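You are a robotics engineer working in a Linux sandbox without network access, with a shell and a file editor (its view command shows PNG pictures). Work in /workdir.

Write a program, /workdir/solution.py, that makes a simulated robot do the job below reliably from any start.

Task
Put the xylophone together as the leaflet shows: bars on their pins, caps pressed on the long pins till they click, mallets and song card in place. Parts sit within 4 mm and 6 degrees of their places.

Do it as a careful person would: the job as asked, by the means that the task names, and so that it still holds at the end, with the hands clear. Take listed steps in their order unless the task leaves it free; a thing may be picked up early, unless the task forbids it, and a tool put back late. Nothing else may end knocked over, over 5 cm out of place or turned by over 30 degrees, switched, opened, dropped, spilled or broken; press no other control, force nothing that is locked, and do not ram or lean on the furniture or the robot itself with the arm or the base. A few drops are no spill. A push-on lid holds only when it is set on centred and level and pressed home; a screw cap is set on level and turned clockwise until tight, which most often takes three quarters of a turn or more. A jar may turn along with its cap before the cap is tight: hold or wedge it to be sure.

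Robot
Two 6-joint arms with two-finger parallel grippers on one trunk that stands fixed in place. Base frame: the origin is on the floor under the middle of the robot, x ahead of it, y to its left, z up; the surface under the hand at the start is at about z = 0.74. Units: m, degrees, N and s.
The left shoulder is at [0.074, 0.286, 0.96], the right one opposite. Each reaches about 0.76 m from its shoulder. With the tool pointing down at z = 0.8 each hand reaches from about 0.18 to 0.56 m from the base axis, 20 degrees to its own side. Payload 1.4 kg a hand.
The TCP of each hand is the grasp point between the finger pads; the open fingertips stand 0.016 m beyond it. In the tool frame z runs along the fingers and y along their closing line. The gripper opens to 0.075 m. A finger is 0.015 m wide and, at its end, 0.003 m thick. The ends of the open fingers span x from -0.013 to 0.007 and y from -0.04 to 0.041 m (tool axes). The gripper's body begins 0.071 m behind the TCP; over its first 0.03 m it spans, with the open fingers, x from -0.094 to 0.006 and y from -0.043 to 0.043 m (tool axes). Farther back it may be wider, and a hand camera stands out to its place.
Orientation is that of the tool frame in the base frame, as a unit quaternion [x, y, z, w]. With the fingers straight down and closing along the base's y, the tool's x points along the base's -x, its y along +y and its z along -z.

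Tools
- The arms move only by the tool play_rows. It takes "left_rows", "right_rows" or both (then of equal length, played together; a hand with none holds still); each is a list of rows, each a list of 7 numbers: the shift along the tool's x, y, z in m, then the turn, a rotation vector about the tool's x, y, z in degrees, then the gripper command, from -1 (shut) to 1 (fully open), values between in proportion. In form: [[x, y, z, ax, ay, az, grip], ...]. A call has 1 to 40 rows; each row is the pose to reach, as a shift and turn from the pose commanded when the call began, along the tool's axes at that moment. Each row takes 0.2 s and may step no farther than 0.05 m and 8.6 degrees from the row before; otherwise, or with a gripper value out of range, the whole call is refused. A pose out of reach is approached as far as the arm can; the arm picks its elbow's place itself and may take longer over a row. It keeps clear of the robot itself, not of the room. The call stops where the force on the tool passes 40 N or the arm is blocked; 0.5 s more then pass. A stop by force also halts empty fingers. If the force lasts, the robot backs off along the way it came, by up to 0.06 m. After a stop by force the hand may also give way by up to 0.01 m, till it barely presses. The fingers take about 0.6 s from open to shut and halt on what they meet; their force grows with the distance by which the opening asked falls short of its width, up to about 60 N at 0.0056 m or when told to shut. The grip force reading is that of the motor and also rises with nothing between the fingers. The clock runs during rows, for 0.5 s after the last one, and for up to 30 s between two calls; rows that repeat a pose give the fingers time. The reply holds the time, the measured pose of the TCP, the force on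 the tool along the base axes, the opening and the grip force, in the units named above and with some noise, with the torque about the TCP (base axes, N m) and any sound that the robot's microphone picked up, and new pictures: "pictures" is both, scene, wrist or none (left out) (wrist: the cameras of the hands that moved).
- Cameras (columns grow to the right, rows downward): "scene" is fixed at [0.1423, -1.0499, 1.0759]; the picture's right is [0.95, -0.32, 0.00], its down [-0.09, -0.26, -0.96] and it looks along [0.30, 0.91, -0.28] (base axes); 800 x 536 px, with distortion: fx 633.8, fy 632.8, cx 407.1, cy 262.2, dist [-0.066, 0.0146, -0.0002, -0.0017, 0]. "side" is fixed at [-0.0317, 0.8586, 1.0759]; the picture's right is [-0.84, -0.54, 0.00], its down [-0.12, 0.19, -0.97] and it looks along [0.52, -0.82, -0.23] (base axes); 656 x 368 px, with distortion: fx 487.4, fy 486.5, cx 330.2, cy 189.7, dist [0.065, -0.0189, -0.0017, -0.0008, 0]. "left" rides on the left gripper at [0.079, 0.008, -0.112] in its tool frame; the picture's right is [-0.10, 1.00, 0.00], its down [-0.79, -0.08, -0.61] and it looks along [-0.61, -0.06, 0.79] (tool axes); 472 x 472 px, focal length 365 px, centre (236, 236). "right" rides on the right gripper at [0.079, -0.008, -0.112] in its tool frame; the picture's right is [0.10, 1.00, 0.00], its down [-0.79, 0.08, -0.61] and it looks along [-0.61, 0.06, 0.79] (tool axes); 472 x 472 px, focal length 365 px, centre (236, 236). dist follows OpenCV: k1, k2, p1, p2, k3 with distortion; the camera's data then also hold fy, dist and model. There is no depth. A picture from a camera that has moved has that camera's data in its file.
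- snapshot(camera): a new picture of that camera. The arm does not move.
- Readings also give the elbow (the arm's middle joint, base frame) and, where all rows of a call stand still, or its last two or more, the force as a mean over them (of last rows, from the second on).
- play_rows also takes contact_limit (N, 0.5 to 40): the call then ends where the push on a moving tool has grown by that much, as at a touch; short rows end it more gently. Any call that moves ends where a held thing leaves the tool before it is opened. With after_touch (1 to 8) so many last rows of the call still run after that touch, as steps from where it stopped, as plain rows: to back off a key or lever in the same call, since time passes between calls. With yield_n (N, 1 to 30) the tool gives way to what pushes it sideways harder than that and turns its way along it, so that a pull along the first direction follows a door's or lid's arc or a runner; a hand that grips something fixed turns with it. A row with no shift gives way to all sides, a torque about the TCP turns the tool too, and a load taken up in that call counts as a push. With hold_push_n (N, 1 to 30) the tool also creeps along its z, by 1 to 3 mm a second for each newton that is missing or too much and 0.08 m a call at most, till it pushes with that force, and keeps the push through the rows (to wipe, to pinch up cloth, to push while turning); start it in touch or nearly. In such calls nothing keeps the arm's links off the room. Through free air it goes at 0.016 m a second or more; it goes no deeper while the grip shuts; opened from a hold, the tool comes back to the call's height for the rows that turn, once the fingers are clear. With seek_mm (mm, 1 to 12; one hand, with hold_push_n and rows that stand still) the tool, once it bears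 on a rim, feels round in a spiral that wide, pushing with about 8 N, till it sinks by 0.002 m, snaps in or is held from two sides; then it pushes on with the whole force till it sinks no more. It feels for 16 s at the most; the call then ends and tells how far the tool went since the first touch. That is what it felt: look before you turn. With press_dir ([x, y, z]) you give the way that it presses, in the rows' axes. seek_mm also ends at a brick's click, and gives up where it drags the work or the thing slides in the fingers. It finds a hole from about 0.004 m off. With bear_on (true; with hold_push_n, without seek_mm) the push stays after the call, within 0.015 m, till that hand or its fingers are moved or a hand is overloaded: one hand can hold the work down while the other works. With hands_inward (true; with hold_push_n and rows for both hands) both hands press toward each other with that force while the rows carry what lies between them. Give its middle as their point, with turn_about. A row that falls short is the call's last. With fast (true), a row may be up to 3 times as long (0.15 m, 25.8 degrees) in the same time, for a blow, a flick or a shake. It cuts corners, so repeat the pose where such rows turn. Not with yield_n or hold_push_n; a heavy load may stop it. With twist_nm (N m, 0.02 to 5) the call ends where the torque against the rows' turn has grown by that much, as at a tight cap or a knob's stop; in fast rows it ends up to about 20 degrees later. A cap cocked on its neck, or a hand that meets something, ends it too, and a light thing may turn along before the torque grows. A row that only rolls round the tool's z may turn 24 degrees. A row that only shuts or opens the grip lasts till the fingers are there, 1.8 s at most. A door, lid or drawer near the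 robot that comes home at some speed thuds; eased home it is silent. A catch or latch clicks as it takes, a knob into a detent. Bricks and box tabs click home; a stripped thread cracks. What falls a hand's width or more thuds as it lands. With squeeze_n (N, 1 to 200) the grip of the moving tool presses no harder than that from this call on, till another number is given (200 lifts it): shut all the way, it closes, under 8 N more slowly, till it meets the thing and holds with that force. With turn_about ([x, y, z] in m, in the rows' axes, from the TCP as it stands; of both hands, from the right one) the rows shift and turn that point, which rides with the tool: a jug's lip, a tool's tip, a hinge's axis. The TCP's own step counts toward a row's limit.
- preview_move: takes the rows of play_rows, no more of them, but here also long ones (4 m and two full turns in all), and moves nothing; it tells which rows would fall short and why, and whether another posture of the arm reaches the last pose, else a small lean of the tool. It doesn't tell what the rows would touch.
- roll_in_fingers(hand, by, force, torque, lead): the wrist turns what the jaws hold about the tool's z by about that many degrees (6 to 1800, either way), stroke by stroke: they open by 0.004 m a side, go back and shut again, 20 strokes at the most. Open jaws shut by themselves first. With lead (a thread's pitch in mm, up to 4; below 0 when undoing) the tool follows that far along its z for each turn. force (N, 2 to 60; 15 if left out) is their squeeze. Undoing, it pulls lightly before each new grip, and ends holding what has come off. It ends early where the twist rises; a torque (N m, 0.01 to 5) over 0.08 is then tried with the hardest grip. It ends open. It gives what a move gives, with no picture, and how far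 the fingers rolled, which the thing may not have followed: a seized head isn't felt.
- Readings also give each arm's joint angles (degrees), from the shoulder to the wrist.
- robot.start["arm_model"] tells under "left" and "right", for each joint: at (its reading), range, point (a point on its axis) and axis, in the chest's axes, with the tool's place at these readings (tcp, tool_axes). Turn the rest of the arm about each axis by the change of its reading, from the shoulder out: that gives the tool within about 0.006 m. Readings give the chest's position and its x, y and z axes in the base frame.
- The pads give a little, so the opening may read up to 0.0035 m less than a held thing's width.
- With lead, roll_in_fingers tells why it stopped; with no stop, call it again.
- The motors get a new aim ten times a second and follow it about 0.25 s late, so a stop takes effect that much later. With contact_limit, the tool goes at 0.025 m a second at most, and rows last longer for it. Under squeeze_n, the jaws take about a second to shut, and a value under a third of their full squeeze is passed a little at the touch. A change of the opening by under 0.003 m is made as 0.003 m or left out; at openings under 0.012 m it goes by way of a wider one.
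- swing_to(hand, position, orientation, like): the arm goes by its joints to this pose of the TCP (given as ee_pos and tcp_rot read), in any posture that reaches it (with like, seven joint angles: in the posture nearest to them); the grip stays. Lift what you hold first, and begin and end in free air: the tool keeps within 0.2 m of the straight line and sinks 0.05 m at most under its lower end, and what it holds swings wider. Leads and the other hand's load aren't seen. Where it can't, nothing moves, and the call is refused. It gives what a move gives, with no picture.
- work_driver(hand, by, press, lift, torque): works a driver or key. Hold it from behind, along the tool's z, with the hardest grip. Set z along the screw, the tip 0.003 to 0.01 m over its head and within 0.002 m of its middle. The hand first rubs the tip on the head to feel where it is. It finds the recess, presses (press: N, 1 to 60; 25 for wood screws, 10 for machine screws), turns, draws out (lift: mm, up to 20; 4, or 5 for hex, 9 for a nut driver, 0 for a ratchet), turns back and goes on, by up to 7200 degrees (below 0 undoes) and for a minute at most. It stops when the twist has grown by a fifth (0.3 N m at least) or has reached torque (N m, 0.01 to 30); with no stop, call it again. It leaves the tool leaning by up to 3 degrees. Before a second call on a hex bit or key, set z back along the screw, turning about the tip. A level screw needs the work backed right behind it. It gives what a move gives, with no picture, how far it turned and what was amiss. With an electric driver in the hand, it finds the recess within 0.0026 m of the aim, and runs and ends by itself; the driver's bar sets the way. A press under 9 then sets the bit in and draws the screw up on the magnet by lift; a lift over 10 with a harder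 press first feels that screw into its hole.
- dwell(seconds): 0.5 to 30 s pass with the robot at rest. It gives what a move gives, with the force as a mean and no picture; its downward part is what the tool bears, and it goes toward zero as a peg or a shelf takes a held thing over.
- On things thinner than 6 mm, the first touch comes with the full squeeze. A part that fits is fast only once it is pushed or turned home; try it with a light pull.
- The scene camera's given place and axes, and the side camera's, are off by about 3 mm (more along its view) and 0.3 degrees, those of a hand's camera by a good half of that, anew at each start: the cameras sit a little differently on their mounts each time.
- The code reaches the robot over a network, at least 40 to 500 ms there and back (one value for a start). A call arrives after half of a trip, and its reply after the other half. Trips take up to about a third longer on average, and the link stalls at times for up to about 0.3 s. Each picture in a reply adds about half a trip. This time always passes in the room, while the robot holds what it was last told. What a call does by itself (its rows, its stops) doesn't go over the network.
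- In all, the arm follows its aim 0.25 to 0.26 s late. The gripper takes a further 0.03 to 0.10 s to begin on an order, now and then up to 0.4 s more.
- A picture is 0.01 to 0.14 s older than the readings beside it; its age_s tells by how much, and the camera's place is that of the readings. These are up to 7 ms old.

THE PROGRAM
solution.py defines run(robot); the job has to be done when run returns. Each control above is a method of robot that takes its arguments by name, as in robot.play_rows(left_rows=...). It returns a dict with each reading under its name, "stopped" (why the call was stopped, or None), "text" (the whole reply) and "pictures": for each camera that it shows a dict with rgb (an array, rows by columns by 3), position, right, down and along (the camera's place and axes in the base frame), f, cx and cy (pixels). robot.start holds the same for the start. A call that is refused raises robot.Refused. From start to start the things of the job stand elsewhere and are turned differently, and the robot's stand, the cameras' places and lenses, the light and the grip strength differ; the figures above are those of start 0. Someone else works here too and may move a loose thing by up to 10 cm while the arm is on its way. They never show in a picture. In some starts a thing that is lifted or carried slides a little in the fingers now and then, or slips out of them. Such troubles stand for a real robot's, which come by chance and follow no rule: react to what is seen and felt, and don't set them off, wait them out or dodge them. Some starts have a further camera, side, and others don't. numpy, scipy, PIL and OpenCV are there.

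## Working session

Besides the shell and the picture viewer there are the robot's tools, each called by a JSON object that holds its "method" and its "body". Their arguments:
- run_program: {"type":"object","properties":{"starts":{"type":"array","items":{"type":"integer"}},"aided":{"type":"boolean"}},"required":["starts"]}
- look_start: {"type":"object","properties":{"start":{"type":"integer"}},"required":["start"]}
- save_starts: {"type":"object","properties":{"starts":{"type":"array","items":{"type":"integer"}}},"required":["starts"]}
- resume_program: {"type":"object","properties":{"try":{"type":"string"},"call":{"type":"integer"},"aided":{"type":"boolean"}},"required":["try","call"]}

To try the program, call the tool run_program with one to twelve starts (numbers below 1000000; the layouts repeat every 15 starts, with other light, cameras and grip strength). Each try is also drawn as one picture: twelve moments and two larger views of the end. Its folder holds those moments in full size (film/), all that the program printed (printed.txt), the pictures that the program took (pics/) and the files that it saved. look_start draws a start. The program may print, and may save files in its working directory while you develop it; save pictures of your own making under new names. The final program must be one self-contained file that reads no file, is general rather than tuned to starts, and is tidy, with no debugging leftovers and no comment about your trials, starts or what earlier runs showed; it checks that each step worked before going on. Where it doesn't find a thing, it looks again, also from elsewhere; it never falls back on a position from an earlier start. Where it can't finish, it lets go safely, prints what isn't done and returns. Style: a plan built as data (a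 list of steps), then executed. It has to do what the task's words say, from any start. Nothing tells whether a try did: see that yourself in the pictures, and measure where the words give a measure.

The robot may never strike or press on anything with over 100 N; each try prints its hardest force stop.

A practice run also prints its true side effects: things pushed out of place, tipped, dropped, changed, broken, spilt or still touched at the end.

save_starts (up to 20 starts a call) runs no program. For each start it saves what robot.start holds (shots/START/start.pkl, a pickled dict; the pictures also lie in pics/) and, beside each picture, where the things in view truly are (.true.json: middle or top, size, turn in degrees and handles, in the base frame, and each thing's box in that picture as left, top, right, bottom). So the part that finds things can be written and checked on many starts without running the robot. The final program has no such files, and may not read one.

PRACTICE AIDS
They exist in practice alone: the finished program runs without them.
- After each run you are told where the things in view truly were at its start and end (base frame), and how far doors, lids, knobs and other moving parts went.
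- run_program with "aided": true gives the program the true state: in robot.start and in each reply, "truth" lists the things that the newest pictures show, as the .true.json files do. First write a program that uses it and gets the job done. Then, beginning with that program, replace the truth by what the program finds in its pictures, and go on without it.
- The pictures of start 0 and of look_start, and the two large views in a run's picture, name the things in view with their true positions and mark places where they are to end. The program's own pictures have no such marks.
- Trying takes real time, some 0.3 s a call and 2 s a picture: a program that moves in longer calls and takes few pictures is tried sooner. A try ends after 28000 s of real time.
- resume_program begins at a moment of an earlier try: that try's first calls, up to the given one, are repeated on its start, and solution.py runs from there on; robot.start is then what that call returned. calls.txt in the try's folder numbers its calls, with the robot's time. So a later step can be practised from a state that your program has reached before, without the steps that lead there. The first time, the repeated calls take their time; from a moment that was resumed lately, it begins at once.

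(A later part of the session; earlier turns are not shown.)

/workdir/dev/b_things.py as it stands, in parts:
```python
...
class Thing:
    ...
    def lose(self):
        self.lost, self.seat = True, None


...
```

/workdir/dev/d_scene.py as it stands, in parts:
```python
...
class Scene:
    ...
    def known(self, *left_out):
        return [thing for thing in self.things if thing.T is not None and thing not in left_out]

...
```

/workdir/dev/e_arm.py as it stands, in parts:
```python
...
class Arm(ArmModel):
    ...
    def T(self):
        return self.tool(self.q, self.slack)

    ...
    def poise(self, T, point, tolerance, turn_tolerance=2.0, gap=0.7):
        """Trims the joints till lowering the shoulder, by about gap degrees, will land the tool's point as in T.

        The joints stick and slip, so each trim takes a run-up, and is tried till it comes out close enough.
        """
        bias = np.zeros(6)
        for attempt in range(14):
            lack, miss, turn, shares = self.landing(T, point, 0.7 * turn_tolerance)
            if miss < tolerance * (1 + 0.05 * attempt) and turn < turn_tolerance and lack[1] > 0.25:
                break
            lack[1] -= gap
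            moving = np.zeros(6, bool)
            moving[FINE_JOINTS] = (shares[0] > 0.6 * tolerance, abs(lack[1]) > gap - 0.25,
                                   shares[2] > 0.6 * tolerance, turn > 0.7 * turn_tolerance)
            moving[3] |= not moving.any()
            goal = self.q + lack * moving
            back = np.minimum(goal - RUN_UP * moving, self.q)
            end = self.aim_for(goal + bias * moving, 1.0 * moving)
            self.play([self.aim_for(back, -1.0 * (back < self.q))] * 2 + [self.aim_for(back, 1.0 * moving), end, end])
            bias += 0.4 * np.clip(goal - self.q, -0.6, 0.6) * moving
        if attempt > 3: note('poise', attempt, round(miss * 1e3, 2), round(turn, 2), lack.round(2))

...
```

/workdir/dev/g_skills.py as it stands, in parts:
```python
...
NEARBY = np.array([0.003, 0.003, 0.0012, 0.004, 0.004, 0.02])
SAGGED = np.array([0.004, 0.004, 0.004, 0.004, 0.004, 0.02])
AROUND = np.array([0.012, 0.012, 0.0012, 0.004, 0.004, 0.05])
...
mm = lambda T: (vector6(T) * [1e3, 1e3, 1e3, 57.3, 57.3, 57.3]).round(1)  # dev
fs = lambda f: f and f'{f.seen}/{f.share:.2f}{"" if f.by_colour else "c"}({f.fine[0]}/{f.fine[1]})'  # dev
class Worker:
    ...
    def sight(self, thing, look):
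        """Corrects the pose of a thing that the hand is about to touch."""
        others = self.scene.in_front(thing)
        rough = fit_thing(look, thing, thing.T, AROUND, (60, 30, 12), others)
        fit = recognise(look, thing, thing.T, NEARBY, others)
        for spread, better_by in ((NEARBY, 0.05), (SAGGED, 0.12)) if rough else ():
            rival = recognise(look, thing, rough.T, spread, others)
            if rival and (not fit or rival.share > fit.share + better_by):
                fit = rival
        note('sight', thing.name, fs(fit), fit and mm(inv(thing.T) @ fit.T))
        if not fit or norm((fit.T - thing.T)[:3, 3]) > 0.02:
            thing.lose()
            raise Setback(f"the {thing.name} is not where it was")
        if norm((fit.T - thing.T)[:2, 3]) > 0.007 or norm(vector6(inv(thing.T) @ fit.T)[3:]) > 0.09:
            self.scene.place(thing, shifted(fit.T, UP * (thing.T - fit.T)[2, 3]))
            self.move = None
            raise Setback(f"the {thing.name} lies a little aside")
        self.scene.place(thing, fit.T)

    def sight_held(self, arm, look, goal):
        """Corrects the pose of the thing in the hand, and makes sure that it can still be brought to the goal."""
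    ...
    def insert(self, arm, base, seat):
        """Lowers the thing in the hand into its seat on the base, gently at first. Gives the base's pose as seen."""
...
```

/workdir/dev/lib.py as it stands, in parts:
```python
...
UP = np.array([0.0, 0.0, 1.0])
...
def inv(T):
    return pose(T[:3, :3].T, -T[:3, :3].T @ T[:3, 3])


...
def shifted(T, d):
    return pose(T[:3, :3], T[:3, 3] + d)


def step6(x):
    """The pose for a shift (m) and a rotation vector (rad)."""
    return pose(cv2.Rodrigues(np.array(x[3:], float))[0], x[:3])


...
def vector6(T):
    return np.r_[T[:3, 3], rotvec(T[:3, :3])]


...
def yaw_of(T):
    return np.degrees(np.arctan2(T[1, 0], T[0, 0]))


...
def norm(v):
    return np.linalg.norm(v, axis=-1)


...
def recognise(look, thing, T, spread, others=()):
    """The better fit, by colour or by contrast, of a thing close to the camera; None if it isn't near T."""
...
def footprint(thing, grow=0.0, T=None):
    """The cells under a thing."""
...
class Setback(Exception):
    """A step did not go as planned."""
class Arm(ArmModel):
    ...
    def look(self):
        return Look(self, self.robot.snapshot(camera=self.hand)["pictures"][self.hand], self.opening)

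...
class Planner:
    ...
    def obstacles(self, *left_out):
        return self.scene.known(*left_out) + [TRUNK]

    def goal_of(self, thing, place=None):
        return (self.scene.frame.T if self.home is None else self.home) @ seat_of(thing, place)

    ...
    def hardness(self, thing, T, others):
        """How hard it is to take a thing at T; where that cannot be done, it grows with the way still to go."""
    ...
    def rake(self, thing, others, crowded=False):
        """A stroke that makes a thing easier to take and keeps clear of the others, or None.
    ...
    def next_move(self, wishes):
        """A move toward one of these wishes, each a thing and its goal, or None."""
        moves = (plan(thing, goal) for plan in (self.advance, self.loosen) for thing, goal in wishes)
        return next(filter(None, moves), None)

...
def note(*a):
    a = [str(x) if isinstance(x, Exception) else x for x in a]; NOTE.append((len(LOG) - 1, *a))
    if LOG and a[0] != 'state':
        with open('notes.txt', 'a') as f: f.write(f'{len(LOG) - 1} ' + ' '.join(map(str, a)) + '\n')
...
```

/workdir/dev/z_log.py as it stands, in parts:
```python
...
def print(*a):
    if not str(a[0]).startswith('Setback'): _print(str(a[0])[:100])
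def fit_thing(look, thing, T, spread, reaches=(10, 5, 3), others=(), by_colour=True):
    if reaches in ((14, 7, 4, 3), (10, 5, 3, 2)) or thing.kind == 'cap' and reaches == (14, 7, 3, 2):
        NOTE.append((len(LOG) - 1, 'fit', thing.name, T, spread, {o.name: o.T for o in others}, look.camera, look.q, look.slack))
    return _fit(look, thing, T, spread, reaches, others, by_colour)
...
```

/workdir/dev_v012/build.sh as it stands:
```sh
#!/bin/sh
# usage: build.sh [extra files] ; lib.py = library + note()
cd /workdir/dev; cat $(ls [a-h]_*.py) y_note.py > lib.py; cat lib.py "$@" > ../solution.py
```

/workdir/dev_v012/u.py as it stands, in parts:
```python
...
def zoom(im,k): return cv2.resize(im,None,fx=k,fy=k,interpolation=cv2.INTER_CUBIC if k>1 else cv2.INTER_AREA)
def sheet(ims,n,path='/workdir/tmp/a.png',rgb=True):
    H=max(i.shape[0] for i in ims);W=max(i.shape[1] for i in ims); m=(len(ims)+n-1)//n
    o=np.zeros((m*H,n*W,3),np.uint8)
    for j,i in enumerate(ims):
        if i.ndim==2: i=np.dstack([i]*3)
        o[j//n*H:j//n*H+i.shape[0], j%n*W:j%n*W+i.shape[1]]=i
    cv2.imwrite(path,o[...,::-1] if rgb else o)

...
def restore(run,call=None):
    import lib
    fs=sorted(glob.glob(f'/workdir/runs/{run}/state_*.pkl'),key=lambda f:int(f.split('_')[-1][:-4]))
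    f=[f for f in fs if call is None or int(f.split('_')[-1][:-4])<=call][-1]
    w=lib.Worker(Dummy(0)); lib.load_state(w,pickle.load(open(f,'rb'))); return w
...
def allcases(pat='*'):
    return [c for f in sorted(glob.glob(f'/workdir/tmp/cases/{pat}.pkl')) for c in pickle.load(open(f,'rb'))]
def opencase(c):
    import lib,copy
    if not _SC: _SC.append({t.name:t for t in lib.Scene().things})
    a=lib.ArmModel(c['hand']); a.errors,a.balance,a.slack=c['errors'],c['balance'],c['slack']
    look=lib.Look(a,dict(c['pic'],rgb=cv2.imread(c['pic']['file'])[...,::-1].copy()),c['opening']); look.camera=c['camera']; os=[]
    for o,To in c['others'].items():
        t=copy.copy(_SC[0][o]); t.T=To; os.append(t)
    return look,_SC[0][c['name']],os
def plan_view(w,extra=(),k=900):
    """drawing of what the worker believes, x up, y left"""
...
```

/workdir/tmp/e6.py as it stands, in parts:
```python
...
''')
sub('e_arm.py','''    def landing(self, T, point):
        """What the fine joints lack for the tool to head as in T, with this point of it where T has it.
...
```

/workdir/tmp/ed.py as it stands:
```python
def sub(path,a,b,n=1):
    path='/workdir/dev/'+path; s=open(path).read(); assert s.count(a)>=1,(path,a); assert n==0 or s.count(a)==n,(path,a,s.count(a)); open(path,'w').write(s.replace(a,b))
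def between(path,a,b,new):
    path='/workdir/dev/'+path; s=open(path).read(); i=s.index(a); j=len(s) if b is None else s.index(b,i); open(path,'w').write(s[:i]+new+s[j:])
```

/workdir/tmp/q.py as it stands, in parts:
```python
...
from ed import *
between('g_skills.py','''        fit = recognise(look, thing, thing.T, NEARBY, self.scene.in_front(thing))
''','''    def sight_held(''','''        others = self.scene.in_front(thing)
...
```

```bash
cd /workdir; cat dev/f_plan.py
```

```text
# ----------------------------------------------------------------------------- planning grasps and paths

WIDTH = {"bar": BAR_WIDTH, "cap": 2 * CAP_RADIUS, "mallet": 2 * HANDLE_RADIUS, "card": 2 * CARD_HALF[1], "frame": 0.016}
TURNS = {kind: np.array([pose(rz(a)) for a in range(0, 360, step)])
         for kind, step in (("bar", 180), ("cap", 15), ("mallet", 360), ("card", 180), ("frame", 360))}
# How far the table reaches to the right and to the left at least.
TABLE_SPAN = (-0.4, 0.63)
SIDE_GAPS = (0.012, 0.008, 0.0045, 0.003)
PARK = {hand: pose(tool_rot(30 * s, 0), (0.27, 0.45 * s, 0.98)) for hand, s in SIDE.items()}
TRUNK = Thing("trunk", "fixture", [Box((0, 0, 0.826), (0.18, 0.45, 0.045)), Box((0, 0, 1.2), (0.07, 0.07, 0.4))]
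              + [Box(p - 0.03 * UP, (0.06, 0.06, 0.09)) for p in PAN_AXIS.values()])
TRUNK.T = np.eye(4)


@lru_cache(maxsize=32)
def hand_spheres(opening):
    """Spheres, as centre and radius in the tool frame, that stand for the fingers, the gripper and the wrist."""
    rows = [(0.088, 0, -0.122, 0.021), (0.055, 0, -0.115, 0.018), (0.025, 0, -0.11, 0.018)]
    rows += [(-0.044, 0, z, 0.045) for z in (-0.12, -0.16, -0.2, -0.24)]
    rows += [(x, y, -0.08, 0.018) for x in np.linspace(-0.078, -0.01, 4) for y in (-0.03, 0, 0.03)]
    for z in (0.016, 0.011, 0.005, -0.002, -0.01, -0.02, -0.03, -0.041, -0.052):
        back = np.interp(z, (-0.052, -0.03, 0.016), (-0.094, -0.05, -0.006))
        thick = np.interp(z, (-0.06, -0.008, 0.016), (0.029, 0.008, 0.003))
        rows += [(x, s * (opening / 2 + y), z, 0) for x in np.linspace(back, 0.006, 3 + (z < 0) + (z < -0.025))
                 for y in (0, thick) for s in (-1, 1)]
    return np.array(rows, float)


def thing_spheres(thing, T=np.eye(4)):
    """Points all over a thing, as spheres without radius; of the frame, over its board."""
    points = [apply(box.T, np.stack(np.meshgrid(*[np.linspace(-h, h, int(h / 0.005) + 2) for h in box.half]), -1).reshape(-1, 3))
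              for box in thing.boxes[:1 if thing.kind == "frame" else None]]
    return np.pad(apply(T, np.concatenate(points)), ((0, 0), (0, 1)))


def gaps(spheres, poses, things, limit=0.025):
    """The distance, up to the limit, from the spheres in each pose to each thing and, last, to the table."""
    P = np.einsum("nij,mj->nmi", poses[:, :3, :3], spheres[:, :3]) + poses[:, None, :3, 3]
    result = np.full((len(poses), len(things) + 1), limit)
    result[:, -1] = np.minimum((P[..., 2] - spheres[:, 3]).min(1) - TABLE, limit)
    low, high = (P - spheres[:, 3:]).min(1), (P + spheres[:, 3:]).max(1)
    for k, thing in enumerate(things):
        corners = apply(thing.T, np.concatenate([box.corners for box in thing.boxes]))
        least, most = corners.min(0) - limit, corners.max(0) + limit
        rows = np.flatnonzero(((high > least) & (low < most)).all(1))
        n, m = np.nonzero(((P[rows] + spheres[:, 3:] > least) & (P[rows] - spheres[:, 3:] < most)).all(-1))
        if len(n):
            local = apply(inv(thing.T), P[rows[n], m])
            np.minimum.at(result[:, k], rows[n], np.min([box.distance(local) for box in thing.boxes], 0) - spheres[m, 3])
    return result


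def lifted(poses, heights):
    """The poses at each of these heights above themselves."""
    return np.concatenate([poses + np.outer((0, 0, h, 0), (0, 0, 0, 1)) for h in heights])


def fingertip_pose(point, heading, tilt):
    """The tool pose whose lowest fingertip edge is as high as the point, with the middle of the pads over it."""
    R = tool_rot(heading, tilt)
    middle = R @ (0.006 * tilt / 45, 0, 0.016)
    lowest = min((R @ (x, 0, 0.016))[2] for x in (-0.006, 0.006))
    return pose(R, np.array(point) - (middle[0], middle[1], lowest))


def lowest_tip(R):
    """The lowest point of the shut fingertips, in the tool frame."""
    corners = np.array([(x, y, 0.016) for x in (-0.006, 0.006) for y in (-0.003, 0.003)])
    return corners[corners @ R[2] < (corners @ R[2]).min() + 0.0005].mean(0)


class Grasps:
    """The ways to hold a thing: tool poses in its axes, how awkward each is, and which suit fine work."""

    def __init__(self, thing):
        if thing.kind == "bar":
            spots = [((x * thing.boxes[0].half[0], 0, 0.0015), 0, 2 * x * x) for x in (0, -0.3, 0.3, -0.6, 0.6, -0.88, 0.88)]
        elif thing.kind == "cap":
            spots = [((0, 0, 0.0025), 0, 0)]
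        elif thing.kind == "mallet":
            spots = [((x, 0, -0.004), heading, 200 * (x + 0.065) ** 2) for heading in (0, 180)
                     for x in (-0.033, -0.05, -0.065, -0.08, -0.1, -0.13)]
        elif thing.kind == "card":
            spots = [((x, 0, 0.048), 0, 400 * x * x) for x in (0, -0.02, 0.02, -0.038, 0.038)]
        else:
            spots = [(apply(rail.T, (u, 0, -0.003)), yaw_of(rail.T) + heading, 0) for rail in thing.boxes[1:3]
                     for u in np.linspace(-0.12, 0.12, 7) for heading in (0, 180)]
            spots += [((u, CRADLES_V, 0.017), heading, 0) for u in CRADLES_U for heading in (-90, 90)]
            spots += [(SLOT + (u, 0, 0.003), heading, 1) for u in (-0.025, 0.025) for heading in (0, 180)]
        rows = [(fingertip_pose(point, heading, tilt), cost + ((tilt - 8) / 25) ** 2, tilt)
                for point, heading, cost in spots for tilt in (-20, -10, 0, 10, 20, 30, 38, 45, 51)]
        self.poses, self.cost, tilt = map(np.array, zip(*rows))
        self.fine_cost = np.where((tilt <= 30) & (self.cost < 2) | (thing.kind == "card"), self.cost, np.inf)


class Move:
    """One carry: the arm takes the thing, turned by turn, with the tool at grasp, and brings it to the goal."""

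    def __init__(self, arm, thing, grasp, turn, goal, opening, cost):
        self.arm, self.thing, self.grasp, self.turn, self.goal = arm, thing, grasp, turn, goal
        self.opening, self.cost = opening, cost
        self.poses, self.path = np.array([thing.T @ turn, goal]) @ grasp, goal[None]


class Stroke:
    """The shut fingertips draw a thing over the table: the tool goes through poses, and the thing along its path."""

    def __init__(self, arm, thing, poses, path, hooked):
        self.arm, self.thing, self.poses, self.path, self.hooked = arm, thing, poses, path, hooked
        self.opening = 0.0


def ways_to_draw(thing, inward):
    """Paths on which a thing can be drawn nearer, each with the tracks that a fingertip may take, and whether it hooks.

    Hooked from behind one end, a mallet swings round its other end, and a bar partly so.
    Pressed on a hole or a rim, a thing slides along.
    """
    T, box, swing, ways = thing.T, thing.boxes[-1], 1.0 if thing.kind == "mallet" else 0.55, []
    ends = [apply(T @ box.T, (s * (box.half[0] - 0.015), 0, 0)) for s in (-1, 1)]
    for end, pivot in (ends, ends[::-1]) if thing.kind != "cap" else ():
        across = unit(np.cross(UP, end - pivot))
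        sense = np.sign(across @ inward)
        tips = [(end - sense * across * (box.half[1] + d)) * (1, 1, 0) + TABLE * UP for d in (0.012, 0.018, 0.026)]
        for angles in (sense * np.arange(0, last + 1, 10) for last in (30, 40, 50, 60, 70)):
            path = [pose(rz(swing * a), pivot + rz(a) @ (end - pivot)) @ shifted(T, -end) for a in angles]
            ways.append((path, [[pivot + rz(a) @ (tip - pivot) for a in angles] for tip in tips], True))
    for way in [rz(a) @ inward for a in range(-105, 106, 15)] if thing.kind != "mallet" else ():
        tips = ([apply(T, CAP_HEIGHT * UP) - 0.009 * inward] * int(way @ inward > 0.45) if thing.kind == "cap"
                else [apply(T, (x * box.half[0], 0, BAR_HEIGHT)) - 0.001 * way for x in (-0.56, 0.56)])
        for steps in (np.outer(np.arange(0, last, 0.01), way) for last in (0.035, 0.055, 0.085, 0.125)):
            ways += [([shifted(T, step) for step in steps], [tip + steps for tip in tips], False)] * bool(tips)
    return [(np.array(path), np.array(tracks), hooked) for path, tracks, hooked in ways]


class Planner:
    """home is where the frame is to go, if it has yet to.

    reserved marks table cells to keep free, blocked those where something unseen was met.
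    shunned lists the moves that have failed, so that another try goes about it in another way.
    """

    def __init__(self, scene, arms):
        self.scene, self.arms, self.home = scene, arms, None
        self.grasps = {thing: Grasps(thing) for thing in scene.things if thing.kind in WIDTH}
        self.reserved, self.blocked, self.shunned = np.zeros(GRID_SHAPE, bool), np.zeros(GRID_SHAPE, bool), []

    def obstacles(self, *left_out):
        return self.scene.known(*left_out) + [TRUNK]

    def goal_of(self, thing, place=None):
        return (self.scene.frame.T if self.home is None else self.home) @ seat_of(thing, place)

    def strain(self, arm, poses):
        """How awkward these tool poses are for an arm; infinite where it cannot take them."""
        q = inverse(arm.hand, inv(arm.foot()) @ poses) - arm.bend(np.array([0, 50, 65, 45, 90, 0.0]), 0.0)
        room, elbow = margin(q), np.nan_to_num(q[..., 2])
        cost = ramp(room, 20, 5) + 3 * ramp(elbow, 65, 30) ** 2 + 3 * ramp(elbow, 42, 30)
        cost += ((np.nan_to_num(q[..., 4]) - 90) / 60) ** 2
        cost += 2 * ramp(poses[..., 0, 3], 0.28, 0.2) * (poses[..., 2, 3] < 0.85)
        for T in (T for move in self.shunned if move.arm is arm for T in move.poses[[0, -1]]):
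            cost += 0.6 * (norm((poses - T)[..., :3, 3]) < 0.012) * (norm((poses - T)[..., :3, :3]).max(-1) < 0.15)
        return np.where((room > 5) & (elbow > 30) & (poses[..., 1, 3] * SIDE[arm.hand] > -0.25), cost, np.inf)

    def reach(self, arm, thing, T):
        """The strain of each grasp on a thing at T, or at a stack of poses, for each of its like turns."""
        return self.strain(arm, (T[..., None, :, :] @ TURNS[thing.kind])[..., None, :, :] @ self.grasps[thing].poses)

    def room(self, thing, poses, others):
        """For tool poses at a thing: the best opening, and the gaps that it leaves to each obstacle.

        The fingertips may touch the table, or what a mallet lies on.
        """
        found, heights = [], (0.0035 * (thing.kind == "mallet"), 0.012, 0.03)
        for side in SIDE_GAPS:
            near = gaps(hand_spheres(WIDTH[thing.kind] + 2 * side), lifted(poses, heights), others, side)
            near = near.reshape(3, len(poses), -1).min(0)
            near[:, -1] = np.where(near[:, -1] > -0.001, side, near[:, -1])
            found.append(near)
        best = np.argmax(np.min(found, -1) - 1e-6 * np.arange(len(found))[:, None], 0)
        return WIDTH[thing.kind] + 2 * np.array(SIDE_GAPS)[best], np.array(found)[best, np.arange(len(poses))]

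    def can_press(self, arm, T):
        """Whether the aim that presses hard at this tool pose stays off the trunk, as the arm demands."""
        aim = arm.aim_for(arm.angles(T), force=(0, 0, -28))
        return gaps(hand_spheres(WIDTH["cap"]), forward(arm.hand, aim)[None], [TRUNK])[0, 0] > -0.008

    def options(self, arm, thing, T, others):
        """For each grasp on a thing at T: its cost with the best turn, that turn, and the opening."""
        cost = self.reach(arm, thing, T)
        openings, ok = np.zeros(cost.shape), np.isfinite(cost)
        if ok.any():
            poses = (T @ TURNS[thing.kind])[:, None] @ self.grasps[thing].poses
            openings[ok], near = self.room(thing, poses[ok], others)
            camera = poses[ok][:, 2] @ (0.088, 0, -0.122, 1) - TABLE
            fits = (near > [0.0005 if t.loose else 0.002 for t in others] + [0.002]).all(1) & (camera > 0.027)
            cost[ok] += np.where(fits, 5 * ramp(near.min(1), 0.009, 0) ** 2, np.inf)
            if thing.kind == "cap" and T[2, 3] > TABLE + FELT_TOP and T[0, 3] < 0.34:
                cost[ok] += [0 if self.can_press(arm, tool) else np.inf for tool in poses[ok]]
        best = cost.argmin(0)
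        return cost.min(0), TURNS[thing.kind][best], openings[best, np.arange(len(best))]

    def lying_on(self, thing):
        def height(t):
            return (t.T @ t.boxes[-1].T)[2, 3]

        loose = [t for t in self.scene.known(thing) if t.loose and not t.lost and height(t) > height(thing)]
        near = gaps(thing_spheres(thing), lifted(thing.T[None], np.arange(0.006, 0.03, 0.003)), loose, 0.001).min(0)
        return [t for t, gap in zip(loose, near) if gap < -0.0025]

    def carry(self, thing, goal, costs=None, others=None, start=None):
        """The best single carry to the goal, or None. Without other costs for the grasps, it is one for fine work."""
        costs, start = self.grasps[thing].fine_cost if costs is None else costs, thing.T if start is None else start
        others, moves = others or self.obstacles(thing), []
        for arm in self.arms:
            if np.isfinite(self.reach(arm, thing, start).min(0) + self.reach(arm, thing, goal).min(0) + costs).any():
                (take, turn, opening), (put, end, _) = (self.options(arm, thing, T, others) for T in (start, goal))
                k = np.argmin(take + put + costs)
                moves.append(Move(arm, thing, self.grasps[thing].poses[k], turn[k], goal @ end[k], opening[k],
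                                  take[k] + put[k] + costs[k]))
        return min((move for move in moves if np.isfinite(move.cost)), key=lambda move: move.cost, default=None)

    def free_spots(self, thing, others):
        """Poses in which the thing could lie on the table, and what the lack of room costs at each."""
        free = ~(self.scene.taken(others) | self.reserved | self.blocked)
        room = cv2.distanceTransform(np.uint8(free), cv2.DIST_L2, 5) * CELL
        lying = pose(ry(-2), (0.066, 0, BALL_RADIUS)) if thing.kind == "mallet" else np.eye(4)
        yaws = {"bar": range(0, 180, 30), "mallet": range(0, 360, 30)}.get(thing.kind, (0,))
        spots = np.array([flat(x, y, yaw) @ lying for x in np.arange(0.24, 0.6, 0.025)
                          for y in np.arange(*TABLE_SPAN, 0.025) for yaw in yaws])
        points = np.einsum("nij,mj->nmi", spots[:, :2, :3], thing_spheres(thing)[:, :3]) + spots[:, None, :2, 3]
        cells = np.clip(np.round((points - GRID_ORIGIN) / CELL).astype(int), 0, np.array(GRID_SHAPE[::-1]) - 1)
        room = room[cells[..., 1], cells[..., 0]].min(1)
        ok = (room > 0.012) & (points[..., 1].min(1) > -0.43) & (points[..., 0].min(1) > 0.19)
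        return spots[ok], 3 * ramp(room[ok], 0.045, 0.012) ** 2

    def relay(self, thing, goal, others):
        """A carry to a free spot from which one more carry takes the thing to its goal, or None.

        For a thing that must leave its place, or is hard to take there, any spot that is easy to reach will do.
        """
        grasps, (spots, cramp) = self.grasps[thing], self.free_spots(thing, others)
        here, first, second, ease = [], [], [], []
        for arm in self.arms:
            there = self.reach(arm, thing, spots).min(1)
            here.append(grasps.cost + self.options(arm, thing, thing.T, others)[0])
            first.append((there + here[-1]).min(1))
            second.append((there + grasps.fine_cost + self.options(arm, thing, goal, others)[0]).min(1))
            ease.append((there + grasps.cost).min(1))
        cost = np.min(first, 0) + cramp + 2 * norm(spots[:, :2, 3] - thing.T[:2, 3])
        must = (footprint(thing) & self.reserved).any() or np.min(here) > 2
        for onward, costs in ((True, cost + np.min(second, 0)), (False, cost + np.min(ease, 0)))[:1 + must]:
            ranks = np.unique(np.geomspace(1, np.isfinite(costs).sum() + 1, 80).astype(int))[:-1] - 1
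            for k in np.argsort(costs)[ranks]:
                if not onward or self.carry(thing, goal, None, others, spots[k]):
                    move = self.carry(thing, spots[k], grasps.cost, others)
                    if move:
                        return move
        return None

    def direct(self, thing, goal):
        """The carry that takes a thing to its goal, or None; also None if a stop on the way makes it much easier."""
        move = None if self.lying_on(thing) else self.carry(thing, goal)
        first = move and move.cost > 5 and thing.loose and self.relay(thing, goal, self.obstacles(thing))
        second = first and self.carry(thing, goal, start=first.goal)
        return None if second and max(first.cost, second.cost) < move.cost - 2 else move

    def leeway(self, arm, goals):
        """For each of these poses of the thing in the hand, the hand's gap to other things; -1 if it cannot get there."""
        poses = goals @ inv(arm.hold)
        near = self.room(arm.held, poses, self.obstacles(arm.held))[1][:, :-1].min(1)
        return np.where(np.isfinite(self.strain(arm, poses)), near, -1)

    def set_down(self, arm):
        """A free spot for the thing in the hand, however it is held."""
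        thing = arm.held
        spots, cramp = self.free_spots(thing, self.obstacles(thing))
        spots, cramp = (spots[:, None] @ TURNS[thing.kind]).reshape(-1, 4, 4), np.repeat(cramp, len(TURNS[thing.kind]))
        poses = spots @ inv(arm.hold)
        best = spots[np.argsort(self.strain(arm, poses) + cramp + 5 * norm((poses - arm.T)[:, :2, 3]))[:200]]
        return best[np.argmax(np.minimum(self.leeway(arm, best), 0.008))]

    def hardness(self, thing, T, others):
        """How hard it is to take a thing at T; where that cannot be done, it grows with the way still to go."""
        cost = min((self.options(arm, thing, T, others)[0] + self.grasps[thing].cost).min() for arm in self.arms)
        ways = (np.array(list(PAN_AXIS.values()))[:, None] - apply(T, thing.boxes[-1].corners)).reshape(-1, 3) * (1, 1, 0)
        way = ways[np.argmin(norm(ways))]
        ahead = np.array([shifted(T, d * unit(way)) for d in (0.025, 0.05, 0.075)])
        barred = gaps(thing_spheres(thing), ahead, [t for t in others if not t.loose])[:, :-1].min(1) < 0.008
        return min(cost, 100 * norm(way) + 4 * barred.sum())

    def rake(self, thing, others, crowded=False):
        """A stroke that makes a thing easier to take and keeps clear of the others, or None.

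        Loose things count as a hindrance to taking it only where it is crowded.
        """
        arm = min(self.arms, key=lambda arm: norm(PAN_AXIS[arm.hand] - thing.T[:3, 3]))
        inward = unit((PAN_AXIS[arm.hand] - thing.T[:3, 3]) * (1, 1, 0))
        fixed, body, hand = [t for t in others if crowded or not t.loose], thing_spheres(thing), hand_spheres(0)
        now, ways = self.hardness(thing, thing.T, fixed), []
        span = [*TABLE_SPAN, *(t.T[1, 3] for t in self.scene.known())]
        for path, tracks, hooked in ways_to_draw(thing, inward) if now > 20 else ():
            near = gaps(body, path, others, 0.015)[:, :-1]
            if (near >= np.minimum(near[0] - 0.001, 0.008)).all() and min(span) <= path[-1, 1, 3] <= max(span):
                then = self.hardness(thing, path[-1], fixed)
                cost = then + 0.15 * len(path) + 100 * (0.015 - near[-1].min()) + 3 * hooked
                ways += [(cost, path, tracks, hooked)] * int(then < now - 2)
        bearing = np.degrees(np.arctan2(-inward[1], -inward[0]))
        for _, path, tracks, hooked in sorted(ways, key=lambda way: way[0]):
            shapes = [(tool_rot(bearing + turn, tilt) @ rz(roll), abs(turn) / 50 + tilt / 30 + abs(roll) / 60)
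                      for turn in (0, -25, 25) for tilt in (20, 32, 43, 50, 58, 65) for roll in (0, -40, 40, -70, 70)
                      if roll or hooked or thing.kind == "cap"]
            poses = np.array([[pose(R, point - R @ lowest_tip(R)) for point in track] for track in tracks for R, _ in shapes])
            cost = self.strain(arm, poses).max(1) + np.tile([cost for _, cost in shapes], len(tracks))
            for k in np.argsort(cost)[:np.isfinite(cost).sum()]:
                if (gaps(hand, poses[k], others)[:, :-1].min() > 0.006 and gaps(hand[hand[:, 2] < -0.04], poses[k], []).min() > 0.007
                        and (not hooked or gaps(hand, poses[k, :1], [thing])[0, 0] > 0.003)):
                    return Stroke(arm, thing, poses[k], path, hooked)
        return None

    def advance(self, thing, goal, waiting=()):
        """The next move toward having a thing where one carry takes it to its goal. What is in the way goes first."""
        others = self.obstacles(thing)
        loose = [t for t in others if t.loose and t not in waiting]
        fixed = [t for t in others if t not in loose]
        needed, in_the_way = footprint(thing, 0.04), self.lying_on(thing)
        if not in_the_way:
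            move = thing.loose and (self.relay(thing, goal, others) or self.rake(thing, others))
            if move:
                return move
            move = self.carry(thing, goal, None, fixed) or thing.loose and (self.relay(thing, goal, fixed) or self.rake(thing, fixed))
            if not move:
                return None
            near = np.r_[gaps(hand_spheres(move.opening), move.poses, loose), gaps(thing_spheres(thing), move.path, loose)]
            in_the_way = [loose[k] for k in np.argsort(near.min(0)[:-1]) if near[:, k].min() < 0.015]
            needed |= np.any([footprint(thing, 0.02, T) for T in move.path]
                             + [norm(CELLS - apply(T, (0.04, 0, -0.06))[:2]) < 0.08 for T in move.poses], 0)
        before, self.reserved = self.reserved, self.reserved | needed
        moves = (self.advance(t, self.goal_of(t), (*waiting, thing)) for t in in_the_way if t not in waiting)
        move = next(filter(None, moves), None)
        self.reserved = before
        return move

    def loosen(self, thing, goal):
        """The last resort for a thing that others hem in: it is taken from under them, or they are drawn apart."""
        loose = [t for t in self.scene.known() if t.loose]
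        near = gaps(thing_spheres(thing), thing.T[None], loose)[0, :-1]
        strokes = (self.rake(loose[k], self.obstacles(loose[k]), True) for k in np.argsort(near) if near[k] < 0.02)
        return thing.loose and self.relay(thing, goal, self.obstacles(thing)) or next(filter(None, strokes), None)

    def next_move(self, wishes):
        """A move toward one of these wishes, each a thing and its goal, or None."""
        moves = (plan(thing, goal) for plan in (self.advance, self.loosen) for thing, goal in wishes)
        return next(filter(None, moves), None)

    def tow(self, goal):
        """A carry that slides the frame to the goal by a rail, a cradle or the slot, pulling as nearly in line as can be."""
        frame = self.scene.frame
        way, places = unit(goal[:3, 3] - frame.T[:3, 3]) @ frame.T[:3, :3], self.grasps[frame].poses[:, :3, 3]
        costs = self.grasps[frame].fine_cost + 30 * np.abs(np.cross(places, way)[:, 2]) - 5 * places @ way
        others = self.obstacles(frame)
        _, near = self.room(frame, frame.T @ self.grasps[frame].poses, others)
        return self.carry(frame, goal, np.where(near.min(1) > 0.002, costs, np.inf), [t for t in others if t.seat is None])

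    def best_home(self):
        """Where the frame should stand for the arms to work on all of it, and the path there."""
        frame, card, others = self.scene.frame, self.scene.card, self.obstacles(self.scene.frame)
        poses = np.array([frame.T] + [pose(frame.T[:3, :3], (x, y, TABLE))
                                      for x in np.arange(0.31, 0.56, 0.02) for y in np.arange(-0.16, 0.3, 0.02)])
        distance = norm(poses[:, :2, 3] - frame.T[:2, 3])
        cost = 25 * distance + 3 * (distance > 0)
        for thing in self.scene.parts:
            if thing.seat is None and thing.T is not None:
                cost += 15 * ramp((poses @ seat_of(thing))[:, 0, 3], 0.26, 0.22) * (thing.kind != "mallet")
                there = np.array([self.reach(arm, thing, poses @ seat_of(thing)).min(1) + self.grasps[thing].fine_cost
                                  for arm in self.arms])
                if thing.kind == "card":
                    here = np.array([self.options(arm, thing, thing.T, self.obstacles(thing))[0] for arm in self.arms])
                    cost += 2 * np.minimum((there + here[:, None]).min((0, 2)), 30)
                else:
                    own = np.argmin([norm(PAN_AXIS[arm.hand] - thing.T[:3, 3]) for arm in self.arms])
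                    cost += np.minimum(np.minimum(there[own], there[1 - own] + 2 * (thing.kind == "bar")).min(1), 25)
        others = [t for t in others if t.seat is None]
        loose, board = np.array([t.loose for t in others]), thing_spheres(frame)[::3]

        def hitch(T):
            fixed = [t for t in others if not t.loose and t is not card]
            return 20 * (card in others and not self.carry(card, T @ seat_of(card), None, fixed))

        best = (cost[0] + hitch(poses[0]), poses[:1])
        for k in np.argsort(cost):
            if cost[k] < best[0]:
                path = np.linspace(frame.T, poses[k], int(distance[k] / 0.025) + 2)
                near = gaps(board, path, others)[:, :-1]
                touched = (near < np.minimum(near[0] - 0.002, 0.02)).any(0)
                total = cost[k] + 2 * touched.sum() + hitch(poses[k])
                if not touched[~loose].any() and total < best[0] and self.tow(poses[k]):
                    best = (total, path)
        return best[1]

    def route(self, arm, goal):
        """The corners, in joint angles, of the lowest path to the goal that keeps well clear of all things."""
        spheres = hand_spheres(max(arm.opening, 0.0375 * (arm.grip + 1)))
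        if arm.held:
            spheres = np.r_[spheres, thing_spheres(arm.held, arm.hold)]
        ends, others, routes = (arm.T, arm.tool(goal)), self.obstacles(arm.held), []
        for level, pull in ((0, 0), (0.82, 0), (0.84, 0), (0.86, 0), (0.89, 0), (0.86, 0.07), (0.89, 0.07), (0.93, 0),
                            (0.93, 0.07), (0.93, 0.15), (0.98, 0.15), (0.95, -0.07)):
            tops = [arm.raised(T, max(level - T[2, 3], 0), 0.0) for T in ends]
            corners = [arm.q] + [arm.angles(T) for T in (tops[0], *(arm.raised(T, 0, pull) for T in tops), tops[1])] + [goal]
            if not margin(np.array(corners[1:-1])).min() > 0:
                continue
            poses = np.array([arm.tool(q) for a, b in zip(corners, corners[1:])
                              for q in np.linspace(a, b, int(2.5 * arm.rows_between(a, b)) + 2)[1:]])
            from_ends = np.min([norm((poses - T)[:, :2, 3]) + 0.1 * norm((poses - T)[:, :3, 0]) for T in ends], 0)
            spare = (gaps(spheres, poses, others).min(1) - np.minimum(0.016, from_ends)).min()
            routes.append((min(spare, 0), -len(routes), corners[1:]))
            if spare >= 0:
                break
        if not routes or max(routes)[0] < -0.012:
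            raise Setback(f"the {arm.hand} arm finds no free path")
        return max(routes)[2]
```

```bash
cd /workdir; cat > tmp/e.py <<'E'
import sys; sys.path.insert(0,'/workdir/tmp')
from ed import *
sub('e_arm.py','''            if miss < tolerance * (1 + 0.05 * attempt) and turn < turn_tolerance and lack[1] > 0.25:
                break
''','''            blocked = np.abs(bias).max() > 1.0
            if blocked or miss < tolerance * (1 + 0.05 * attempt) and turn < turn_tolerance and lack[1] > 0.25:
                break
''')
sub('e_arm.py',"lack.round(2))","lack.round(2), bias.round(2))")
E
python tmp/e.py; cd dev; ./build.sh z_log.py; cd ..; cat > tmp/x2.py <<'E'
import sys; sys.path.insert(0,'/workdir/dev')
from u import *; import lib; from lib import *
w=restore('015_start74',164); by={t.name:t for t in w.scene.things}; p=w.planner; o=by['orange bar']
print(o.T[:3,3],yaw_of(o.T)); o.T=o.T@step6(np.array([-.0043,.0055,0,0,0,.007])); print(o.T[:3,3])
for k in range(6):
    m=p.next_move([(o,p.goal_of(o))])
    print(m and (type(m).__name__,m.thing.name,m.path[-1][:3,3]))
    if not m: break
    m.thing.T=m.path[-1]
    if m.thing is o: break
others=p.obstacles(o); fixed=[t for t in others if not t.loose]
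print(p.hardness(o,o.T,fixed),p.rake(o,fixed),p.rake(o,others))
cv2.imwrite('tmp/a.png',plan_view(w)[...,::-1])
E
python tmp/x2.py
```

```text
[ 0.6046 -0.5822  0.74  ] 25.06281876192373
[ 0.5984 -0.5791  0.74  ]
('Move', 'green bar', array([ 0.565, -0.225,  0.74 ]))
('Move', 'cap 2', array([ 0.315, -0.375,  0.74 ]))
('Move', 'blue bar', array([ 0.29 , -0.275,  0.74 ]))
None
4.038278114110536 None None
```

View /workdir/tmp/a.png

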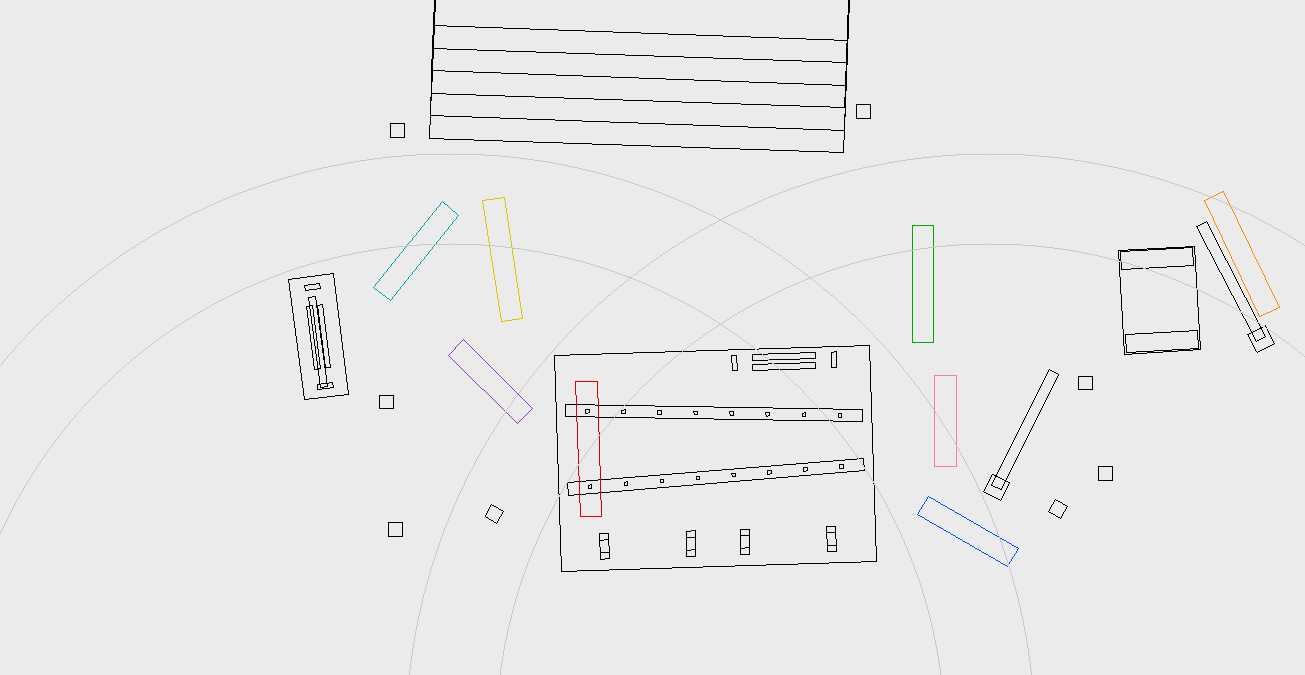

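```bash
cd /workdir; cat > tmp/e.py <<'E'
import sys; sys.path.insert(0,'/workdir/tmp')
from ed import *
sub('g_skills.py','''        """Corrects the pose of a thing that the hand is about to touch."""
''','''        """Corrects the pose of a thing that the hand is about to touch.

        A shift along the line of sight is the arm's sag. One across it calls for a new plan.
        """
''')
sub('g_skills.py','''        if norm((fit.T - thing.T)[:2, 3]) > 0.007 or norm(vector6(inv(thing.T) @ fit.T)[3:]) > 0.09:
            self.scene.place(thing, shifted(fit.T, UP * (thing.T - fit.T)[2, 3]))
''','''        ray = (fit.T - look.camera)[:3, 3]
        level = shifted(fit.T, ray * (thing.T - fit.T)[2, 3] / ray[2])
        if norm((level - thing.T)[:2, 3]) > 0.007 or norm(vector6(inv(thing.T) @ fit.T)[3:]) > 0.09:
            self.scene.place(thing, level)
''')
E
python tmp/e.py; cd dev; ./build.sh z_log.py; cd ..; cat > tmp/w3.py <<'E'
import sys; sys.path.insert(0,'/workdir/dev')
from u import *; import lib; from lib import *
class W(Worker):
    def __init__(s): s.scene=s; s.move=None
    def in_front(s,t): return s.os
    def place(s,t,T): s.got=T
w=W(); lib.note=lambda *a:None; rows=[]
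for c in allcases('01[45]_*'):
    if c['what']=='sight':
        look,t,w.os=opencase(c); t.T=c['T']
        try: w.sight(t,look); e=None
        except Setback as s: print(c['run'],c['call'],s,mm(inv(c['T'])@w.got) if 'aside' in str(s) else ''); continue
        ray=(w.got-look.camera)[:3,3]; rows.append([norm((w.got-c['T'])[:2,3]),norm((shifted(w.got,ray*(c['T']-w.got)[2,3]/ray[2])-c['T'])[:2,3]),ray[2]])
R=np.array(rows)*1e3; print(np.percentile(R,[0,50,90,99,100],axis=0))
E
python tmp/w3.py
```

```text
014_start57 244 the orange bar is not where it was 
014_start58 259 the mallet 1 lies a little aside [10.2  3.7  0.7  0.  -0.  -0. ]
014_start59 739 the cap 8 lies a little aside [ 4.5 -7.2  0.  -0.  -0.  -0. ]
014_start63 276 the blue bar is not where it was 
014_start64 261 the mallet 2 lies a little aside [ 9.2  2.5  0.5  0.  -0.  -0.1]
014_start64 279 the blue bar lies a little aside [-9.1 -4.4  0.   0.   0.4 -0.3]
014_start64 367 the pink bar lies a little aside [ 9.  -9.2 -0.  -0.  -0.2 -0. ]
014_start64 389 the pink bar lies a little aside [ 6.4 -5.7  0.   0.  -0.  -0.6]
014_start67 140 the red bar is not where it was 
014_start68 170 the mallet 2 lies a little aside [-6.2 12.5  0.7  0.   0.2 -1. ]
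014_start68 180 the mallet 2 lies a little aside [-5.9 11.6  0.7  0.   0.1 -0.9]
014_start68 190 the mallet 2 lies a little aside [-5.7 12.   0.6  0.   0.1 -1. ]
014_start68 250 the mallet 2 lies a little aside [-5.7 12.1  0.6  0.   0.1 -1. ]
014_start68 260 the mallet 2 lies a little aside [-5.5 11.8  0.6  0.   0.1 -1. ]
014_start68 270 the mallet 2 lies a little aside [-4.6 12.1  0.5  0.   0.1 -1. ]
014_start68 330 the mallet 2 lies a little aside [-5.  11.7  0.6  0.   0.1 -1. ]
014_start68 340 the mallet 2 lies a little aside [-6.3 12.   0.7  0.   0.1 -1. ]
014_start68 350 the mallet 2 lies a little aside [-6.2 11.8  0.7  0.   0.1 -0.9]
015_start69 464 the pink bar is not where it was 
015_start70 674 the mallet 1 lies a little aside [ 0.1 -7.5  0.   0.  -0.   7.2]
015_start70 677 the mallet 1 is not where it was 
015_start72 236 the orange bar lies a little aside [-12.4 -14.2   0.   -0.    0.    0.6]
015_start72 605 the cap 4 is not where it was 
015_start74 167 the orange bar lies a little aside [ 3.7  6.  -0.   0.  -0.1  0.4]
015_start74 357 the green bar is not where it was 
015_start75 768 the mallet 1 lies a little aside [-1.8  8.1  0.1  0.  -0.1  1.6]
015_start79 276 the mallet 2 lies a little aside [11.5  2.9  0.6  0.   0.  -0.2]
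015_start79 384 the pink bar lies a little aside [ 15.3 -10.7  -0.    0.   -0.2  -0.1]
015_start79 387 the pink bar lies a little aside [10.9 -3.  -0.   0.  -0.3 -0.3]
015_start80 242 the green bar is not where it was 
[[   0.0256    0.0657 -218.3132]
 [   1.0074    0.9856 -161.0123]
 [   2.6599    2.6409 -116.2434]
 [   6.4539    5.9841  -79.0033]
 [  10.404     6.8537  -69.586 ]]
```

```bash
cd /workdir; cat > tmp/e.py <<'E'
import sys; sys.path.insert(0,'/workdir/tmp')
from ed import *
between('g_skills.py','    def sight(self, thing, look):','    def sight_held(','''    def spot(self, thing, look):
        """A fit of a thing within 2 cm of where it is thought to be, or None."""
        others = self.scene.in_front(thing)
        rough = fit_thing(look, thing, thing.T, AROUND, (60, 30, 12), others)
        fit = recognise(look, thing, thing.T, NEARBY, others)
        for spread, better_by in ((NEARBY, 0.05), (SAGGED, 0.12)) if rough else ():
            rival = recognise(look, thing, rough.T, spread, others)
            if rival and (not fit or rival.share > fit.share + better_by):
                fit = rival
        note('sight', thing.name, fs(fit), fit and mm(inv(thing.T) @ fit.T))
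        return fit if fit and norm((fit.T - thing.T)[:3, 3]) < 0.02 else None

    def sight(self, thing, look):
        """Corrects the pose of a thing that the hand is about to touch.

        A shift along the line of sight is the arm's sag. One across it calls for a new look at the neighbours and a new plan.
        """
        def unsagged(fit):
            ray = (fit.T - look.camera)[:3, 3]
            return shifted(fit.T, ray * (fit.thing.T - fit.T)[2, 3] / ray[2])

        fit = self.spot(thing, look)
        if not fit:
            thing.lose()
            raise Setback(f"the {thing.name} is not where it was")
        if norm((unsagged(fit) - thing.T)[:2, 3]) > 0.007 or norm(vector6(inv(thing.T) @ fit.T)[3:]) > 0.09:
            neighbours = [t for t in self.scene.known(thing) if t.loose and (footprint(t) & footprint(thing, 0.03)).any()]
            for fit in filter(None, [fit] + [self.spot(t, look) for t in neighbours]):
                self.scene.place(fit.thing, unsagged(fit))
            self.move = None
            raise Setback(f"the {thing.name} lies a little aside")
        self.scene.place(thing, fit.T)

''')
E
python tmp/e.py; cd dev; ./build.sh z_log.py; cd ..; grep -n -A14 "def in_front\|def place\|def known" dev/d_scene.py | head -70; cat > tmp/w3.py <<'E'
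import sys; sys.path.insert(0,'/workdir/dev')
from u import *; import lib; from lib import *
lib.note=lambda *a:None
for run,call in [(58,259),(64,261),(64,279),(64,367),(68,170),(70,674),(72,236),(74,167),(75,768),(79,276),(79,384),(79,387)]:
    c=[c for c in allcases(f'01[45]_start{run}') if c['what']=='sight' and c['call']==call][0]
    w=restore(c['run'],call); look,t,os=opencase(c); by={t.name:t for t in w.scene.things}; t=by[t.name]; t.T=c['T']
    for o in os: by[o.name].T=o.T
    before={t:t.T for t in w.scene.known()}
    try: w.sight(t,look)
    except Setback as s: pass
    print(run,call,t.name,[(x.name,((x.T-T)[:3,3]*1e3).round(1)) for x,T in before.items() if x.T is not T])
E
python tmp/w3.py
```

```text
48:    def known(self, *left_out):
49-        return [thing for thing in self.things if thing.T is not None and thing not in left_out]
50-
51:    def place(self, thing, T):
52-        """Notes where a thing is. What sits on the frame goes with it."""
53-        thing.T = T
54-        for part in self.parts:
55-            if part.seat is not None:
56-                part.T = self.frame.T @ part.seat
57-
58-    def taken(self, things, grow=0.0):
59-        return np.any([np.zeros(GRID_SHAPE, bool)] + [footprint(t, grow) for t in things if not t.lost], 0)
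60-
61:    def in_front(self, thing):
62-        """The things that may hide this one."""
63-        kinds = {"frame": ("bar", "cap", "mallet", "card"), "bar": ("mallet", "card")}.get(thing.kind, ("card",))
64-        return [t for t in self.known(thing) if t.kind in kinds and not t.lost
65-                and (t.kind == "mallet" or thing.kind != "frame" or t.seat is not None)]
66-
67-    def rested(self, mallet, T):
68-        """A mallet's pose T, let down onto the table and the bars that lie under it."""
69-        level, along = levelled(T), np.linspace(0, HANDLE_END, 50)
70-        under, points = np.zeros(len(along), bool), apply(level, np.outer(along, (1, 0, 0)) + 0.005 * UP)
71-        for bar in self.bars:
72-            if bar.T is not None:
73-                under |= bar.boxes[0].distance(apply(inv(bar.T), points)) < 0
74-        slopes = np.linspace(-0.2, 0.2, 201)
75-        balls = (BAR_HEIGHT * under + np.where(along < 0, HANDLE_RADIUS, BALL_RADIUS) - np.outer(slopes, along)).max(1)
58 259 mallet 1 [('red bar', array([0., 0., 0.])), ('orange bar', array([0., 0., 0.])), ('yellow bar', array([0., 0., 0.])), ('green bar', array([ 9.8, -0.1,  0. ])), ('blue bar', array([ 9.8, -0.6,  0. ])), ('mallet 1', array([10.8, -1.1,  0. ]))]
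64 261 mallet 2 [('red bar', array([0., 0., 0.])), ('orange bar', array([0., 0., 0.])), ('yellow bar', array([0., 0., 0.])), ('green bar', array([0., 0., 0.])), ('teal bar', array([0., 0., 0.])), ('blue bar', array([10.2, -3.8,  0. ])), ('mallet 2', array([ 9.1, -2.7,  0. ]))]
64 279 blue bar [('red bar', array([0., 0., 0.])), ('orange bar', array([0., 0., 0.])), ('yellow bar', array([0., 0., 0.])), ('green bar', array([0., 0., 0.])), ('teal bar', array([0., 0., 0.])), ('blue bar', array([-8.8, -5. ,  0. ]))]
64 367 pink bar [('red bar', array([0., 0., 0.])), ('orange bar', array([0., 0., 0.])), ('yellow bar', array([0., 0., 0.])), ('green bar', array([0., 0., 0.])), ('teal bar', array([0., 0., 0.])), ('blue bar', array([0., 0., 0.])), ('purple bar', array([0., 0., 0.])), ('pink bar', array([12. ,  4.5,  0. ]))]
68 170 mallet 2 [('red bar', array([0., 0., 0.])), ('orange bar', array([13.2, -5.4,  0. ])), ('mallet 2', array([13.5, -3.8,  0. ]))]
70 674 mallet 1 [('red bar', array([0., 0., 0.])), ('orange bar', array([0., 0., 0.])), ('yellow bar', array([0., 0., 0.])), ('green bar', array([0., 0., 0.])), ('teal bar', array([0., 0., 0.])), ('blue bar', array([0., 0., 0.])), ('purple bar', array([0., 0., 0.])), ('pink bar', array([0., 0., 0.])), ('mallet 1', array([1.2, 7.4, 0. ])), ('cap 1', array([0., 0., 0.])), ('cap 2', array([0., 0., 0.])), ('cap 3', array([0., 0., 0.])), ('cap 4', array([0., 0., 0.])), ('cap 5', array([0., 0., 0.])), ('cap 6', array([0., 0., 0.])), ('cap 7', array([0., 0., 0.])), ('cap 8', array([0., 0., 0.]))]
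72 236 orange bar [('red bar', array([0., 0., 0.])), ('orange bar', array([-11.1, -15.2,   0. ]))]
74 167 orange bar [('red bar', array([0., 0., 0.])), ('orange bar', array([0.8, 7. , 0. ])), ('mallet 1', array([-1.9,  5.8,  0. ]))]
75 768 mallet 1 [('red bar', array([0., 0., 0.])), ('orange bar', array([0., 0., 0.])), ('yellow bar', array([0., 0., 0.])), ('green bar', array([0., 0., 0.])), ('teal bar', array([0., 0., 0.])), ('blue bar', array([0., 0., 0.])), ('purple bar', array([0., 0., 0.])), ('pink bar', array([0., 0., 0.])), ('mallet 1', array([ 5.6, -6.2,  0. ])), ('mallet 2', array([0., 0., 0.])), ('cap 1', array([0., 0., 0.])), ('cap 2', array([0., 0., 0.])), ('cap 3', array([0., 0., 0.])), ('cap 4', array([0., 0., 0.])), ('cap 5', array([0., 0., 0.])), ('cap 6', array([0., 0., 0.])), ('cap 7', array([0., 0., 0.])), ('cap 8', array([0., 0., 0.]))]
79 276 mallet 2 [('red bar', array([0., 0., 0.])), ('orange bar', array([0., 0., 0.])), ('yellow bar', array([0., 0., 0.])), ('green bar', array([0., 0., 0.])), ('teal bar', array([0., 0., 0.])), ('blue bar', array([11.4, -3.2,  0. ])), ('mallet 2', array([11.3, -3.5,  0. ]))]
79 384 pink bar [('red bar', array([0., 0., 0.])), ('orange bar', array([0., 0., 0.])), ('yellow bar', array([0., 0., 0.])), ('green bar', array([0., 0., 0.])), ('teal bar', array([0., 0., 0.])), ('blue bar', array([0., 0., 0.])), ('purple bar', array([0., 0., 0.])), ('pink bar', array([16. ,  9.6,  0. ]))]
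79 387 pink bar [('red bar', array([0., 0., 0.])), ('orange bar', array([0., 0., 0.])), ('yellow bar', array([0., 0., 0.])), ('green bar', array([0., 0., 0.])), ('teal bar', array([0., 0., 0.])), ('blue bar', array([0., 0., 0.])), ('purple bar', array([0., 0., 0.])), ('pink bar', array([7.2, 8.7, 0. ]))]
```

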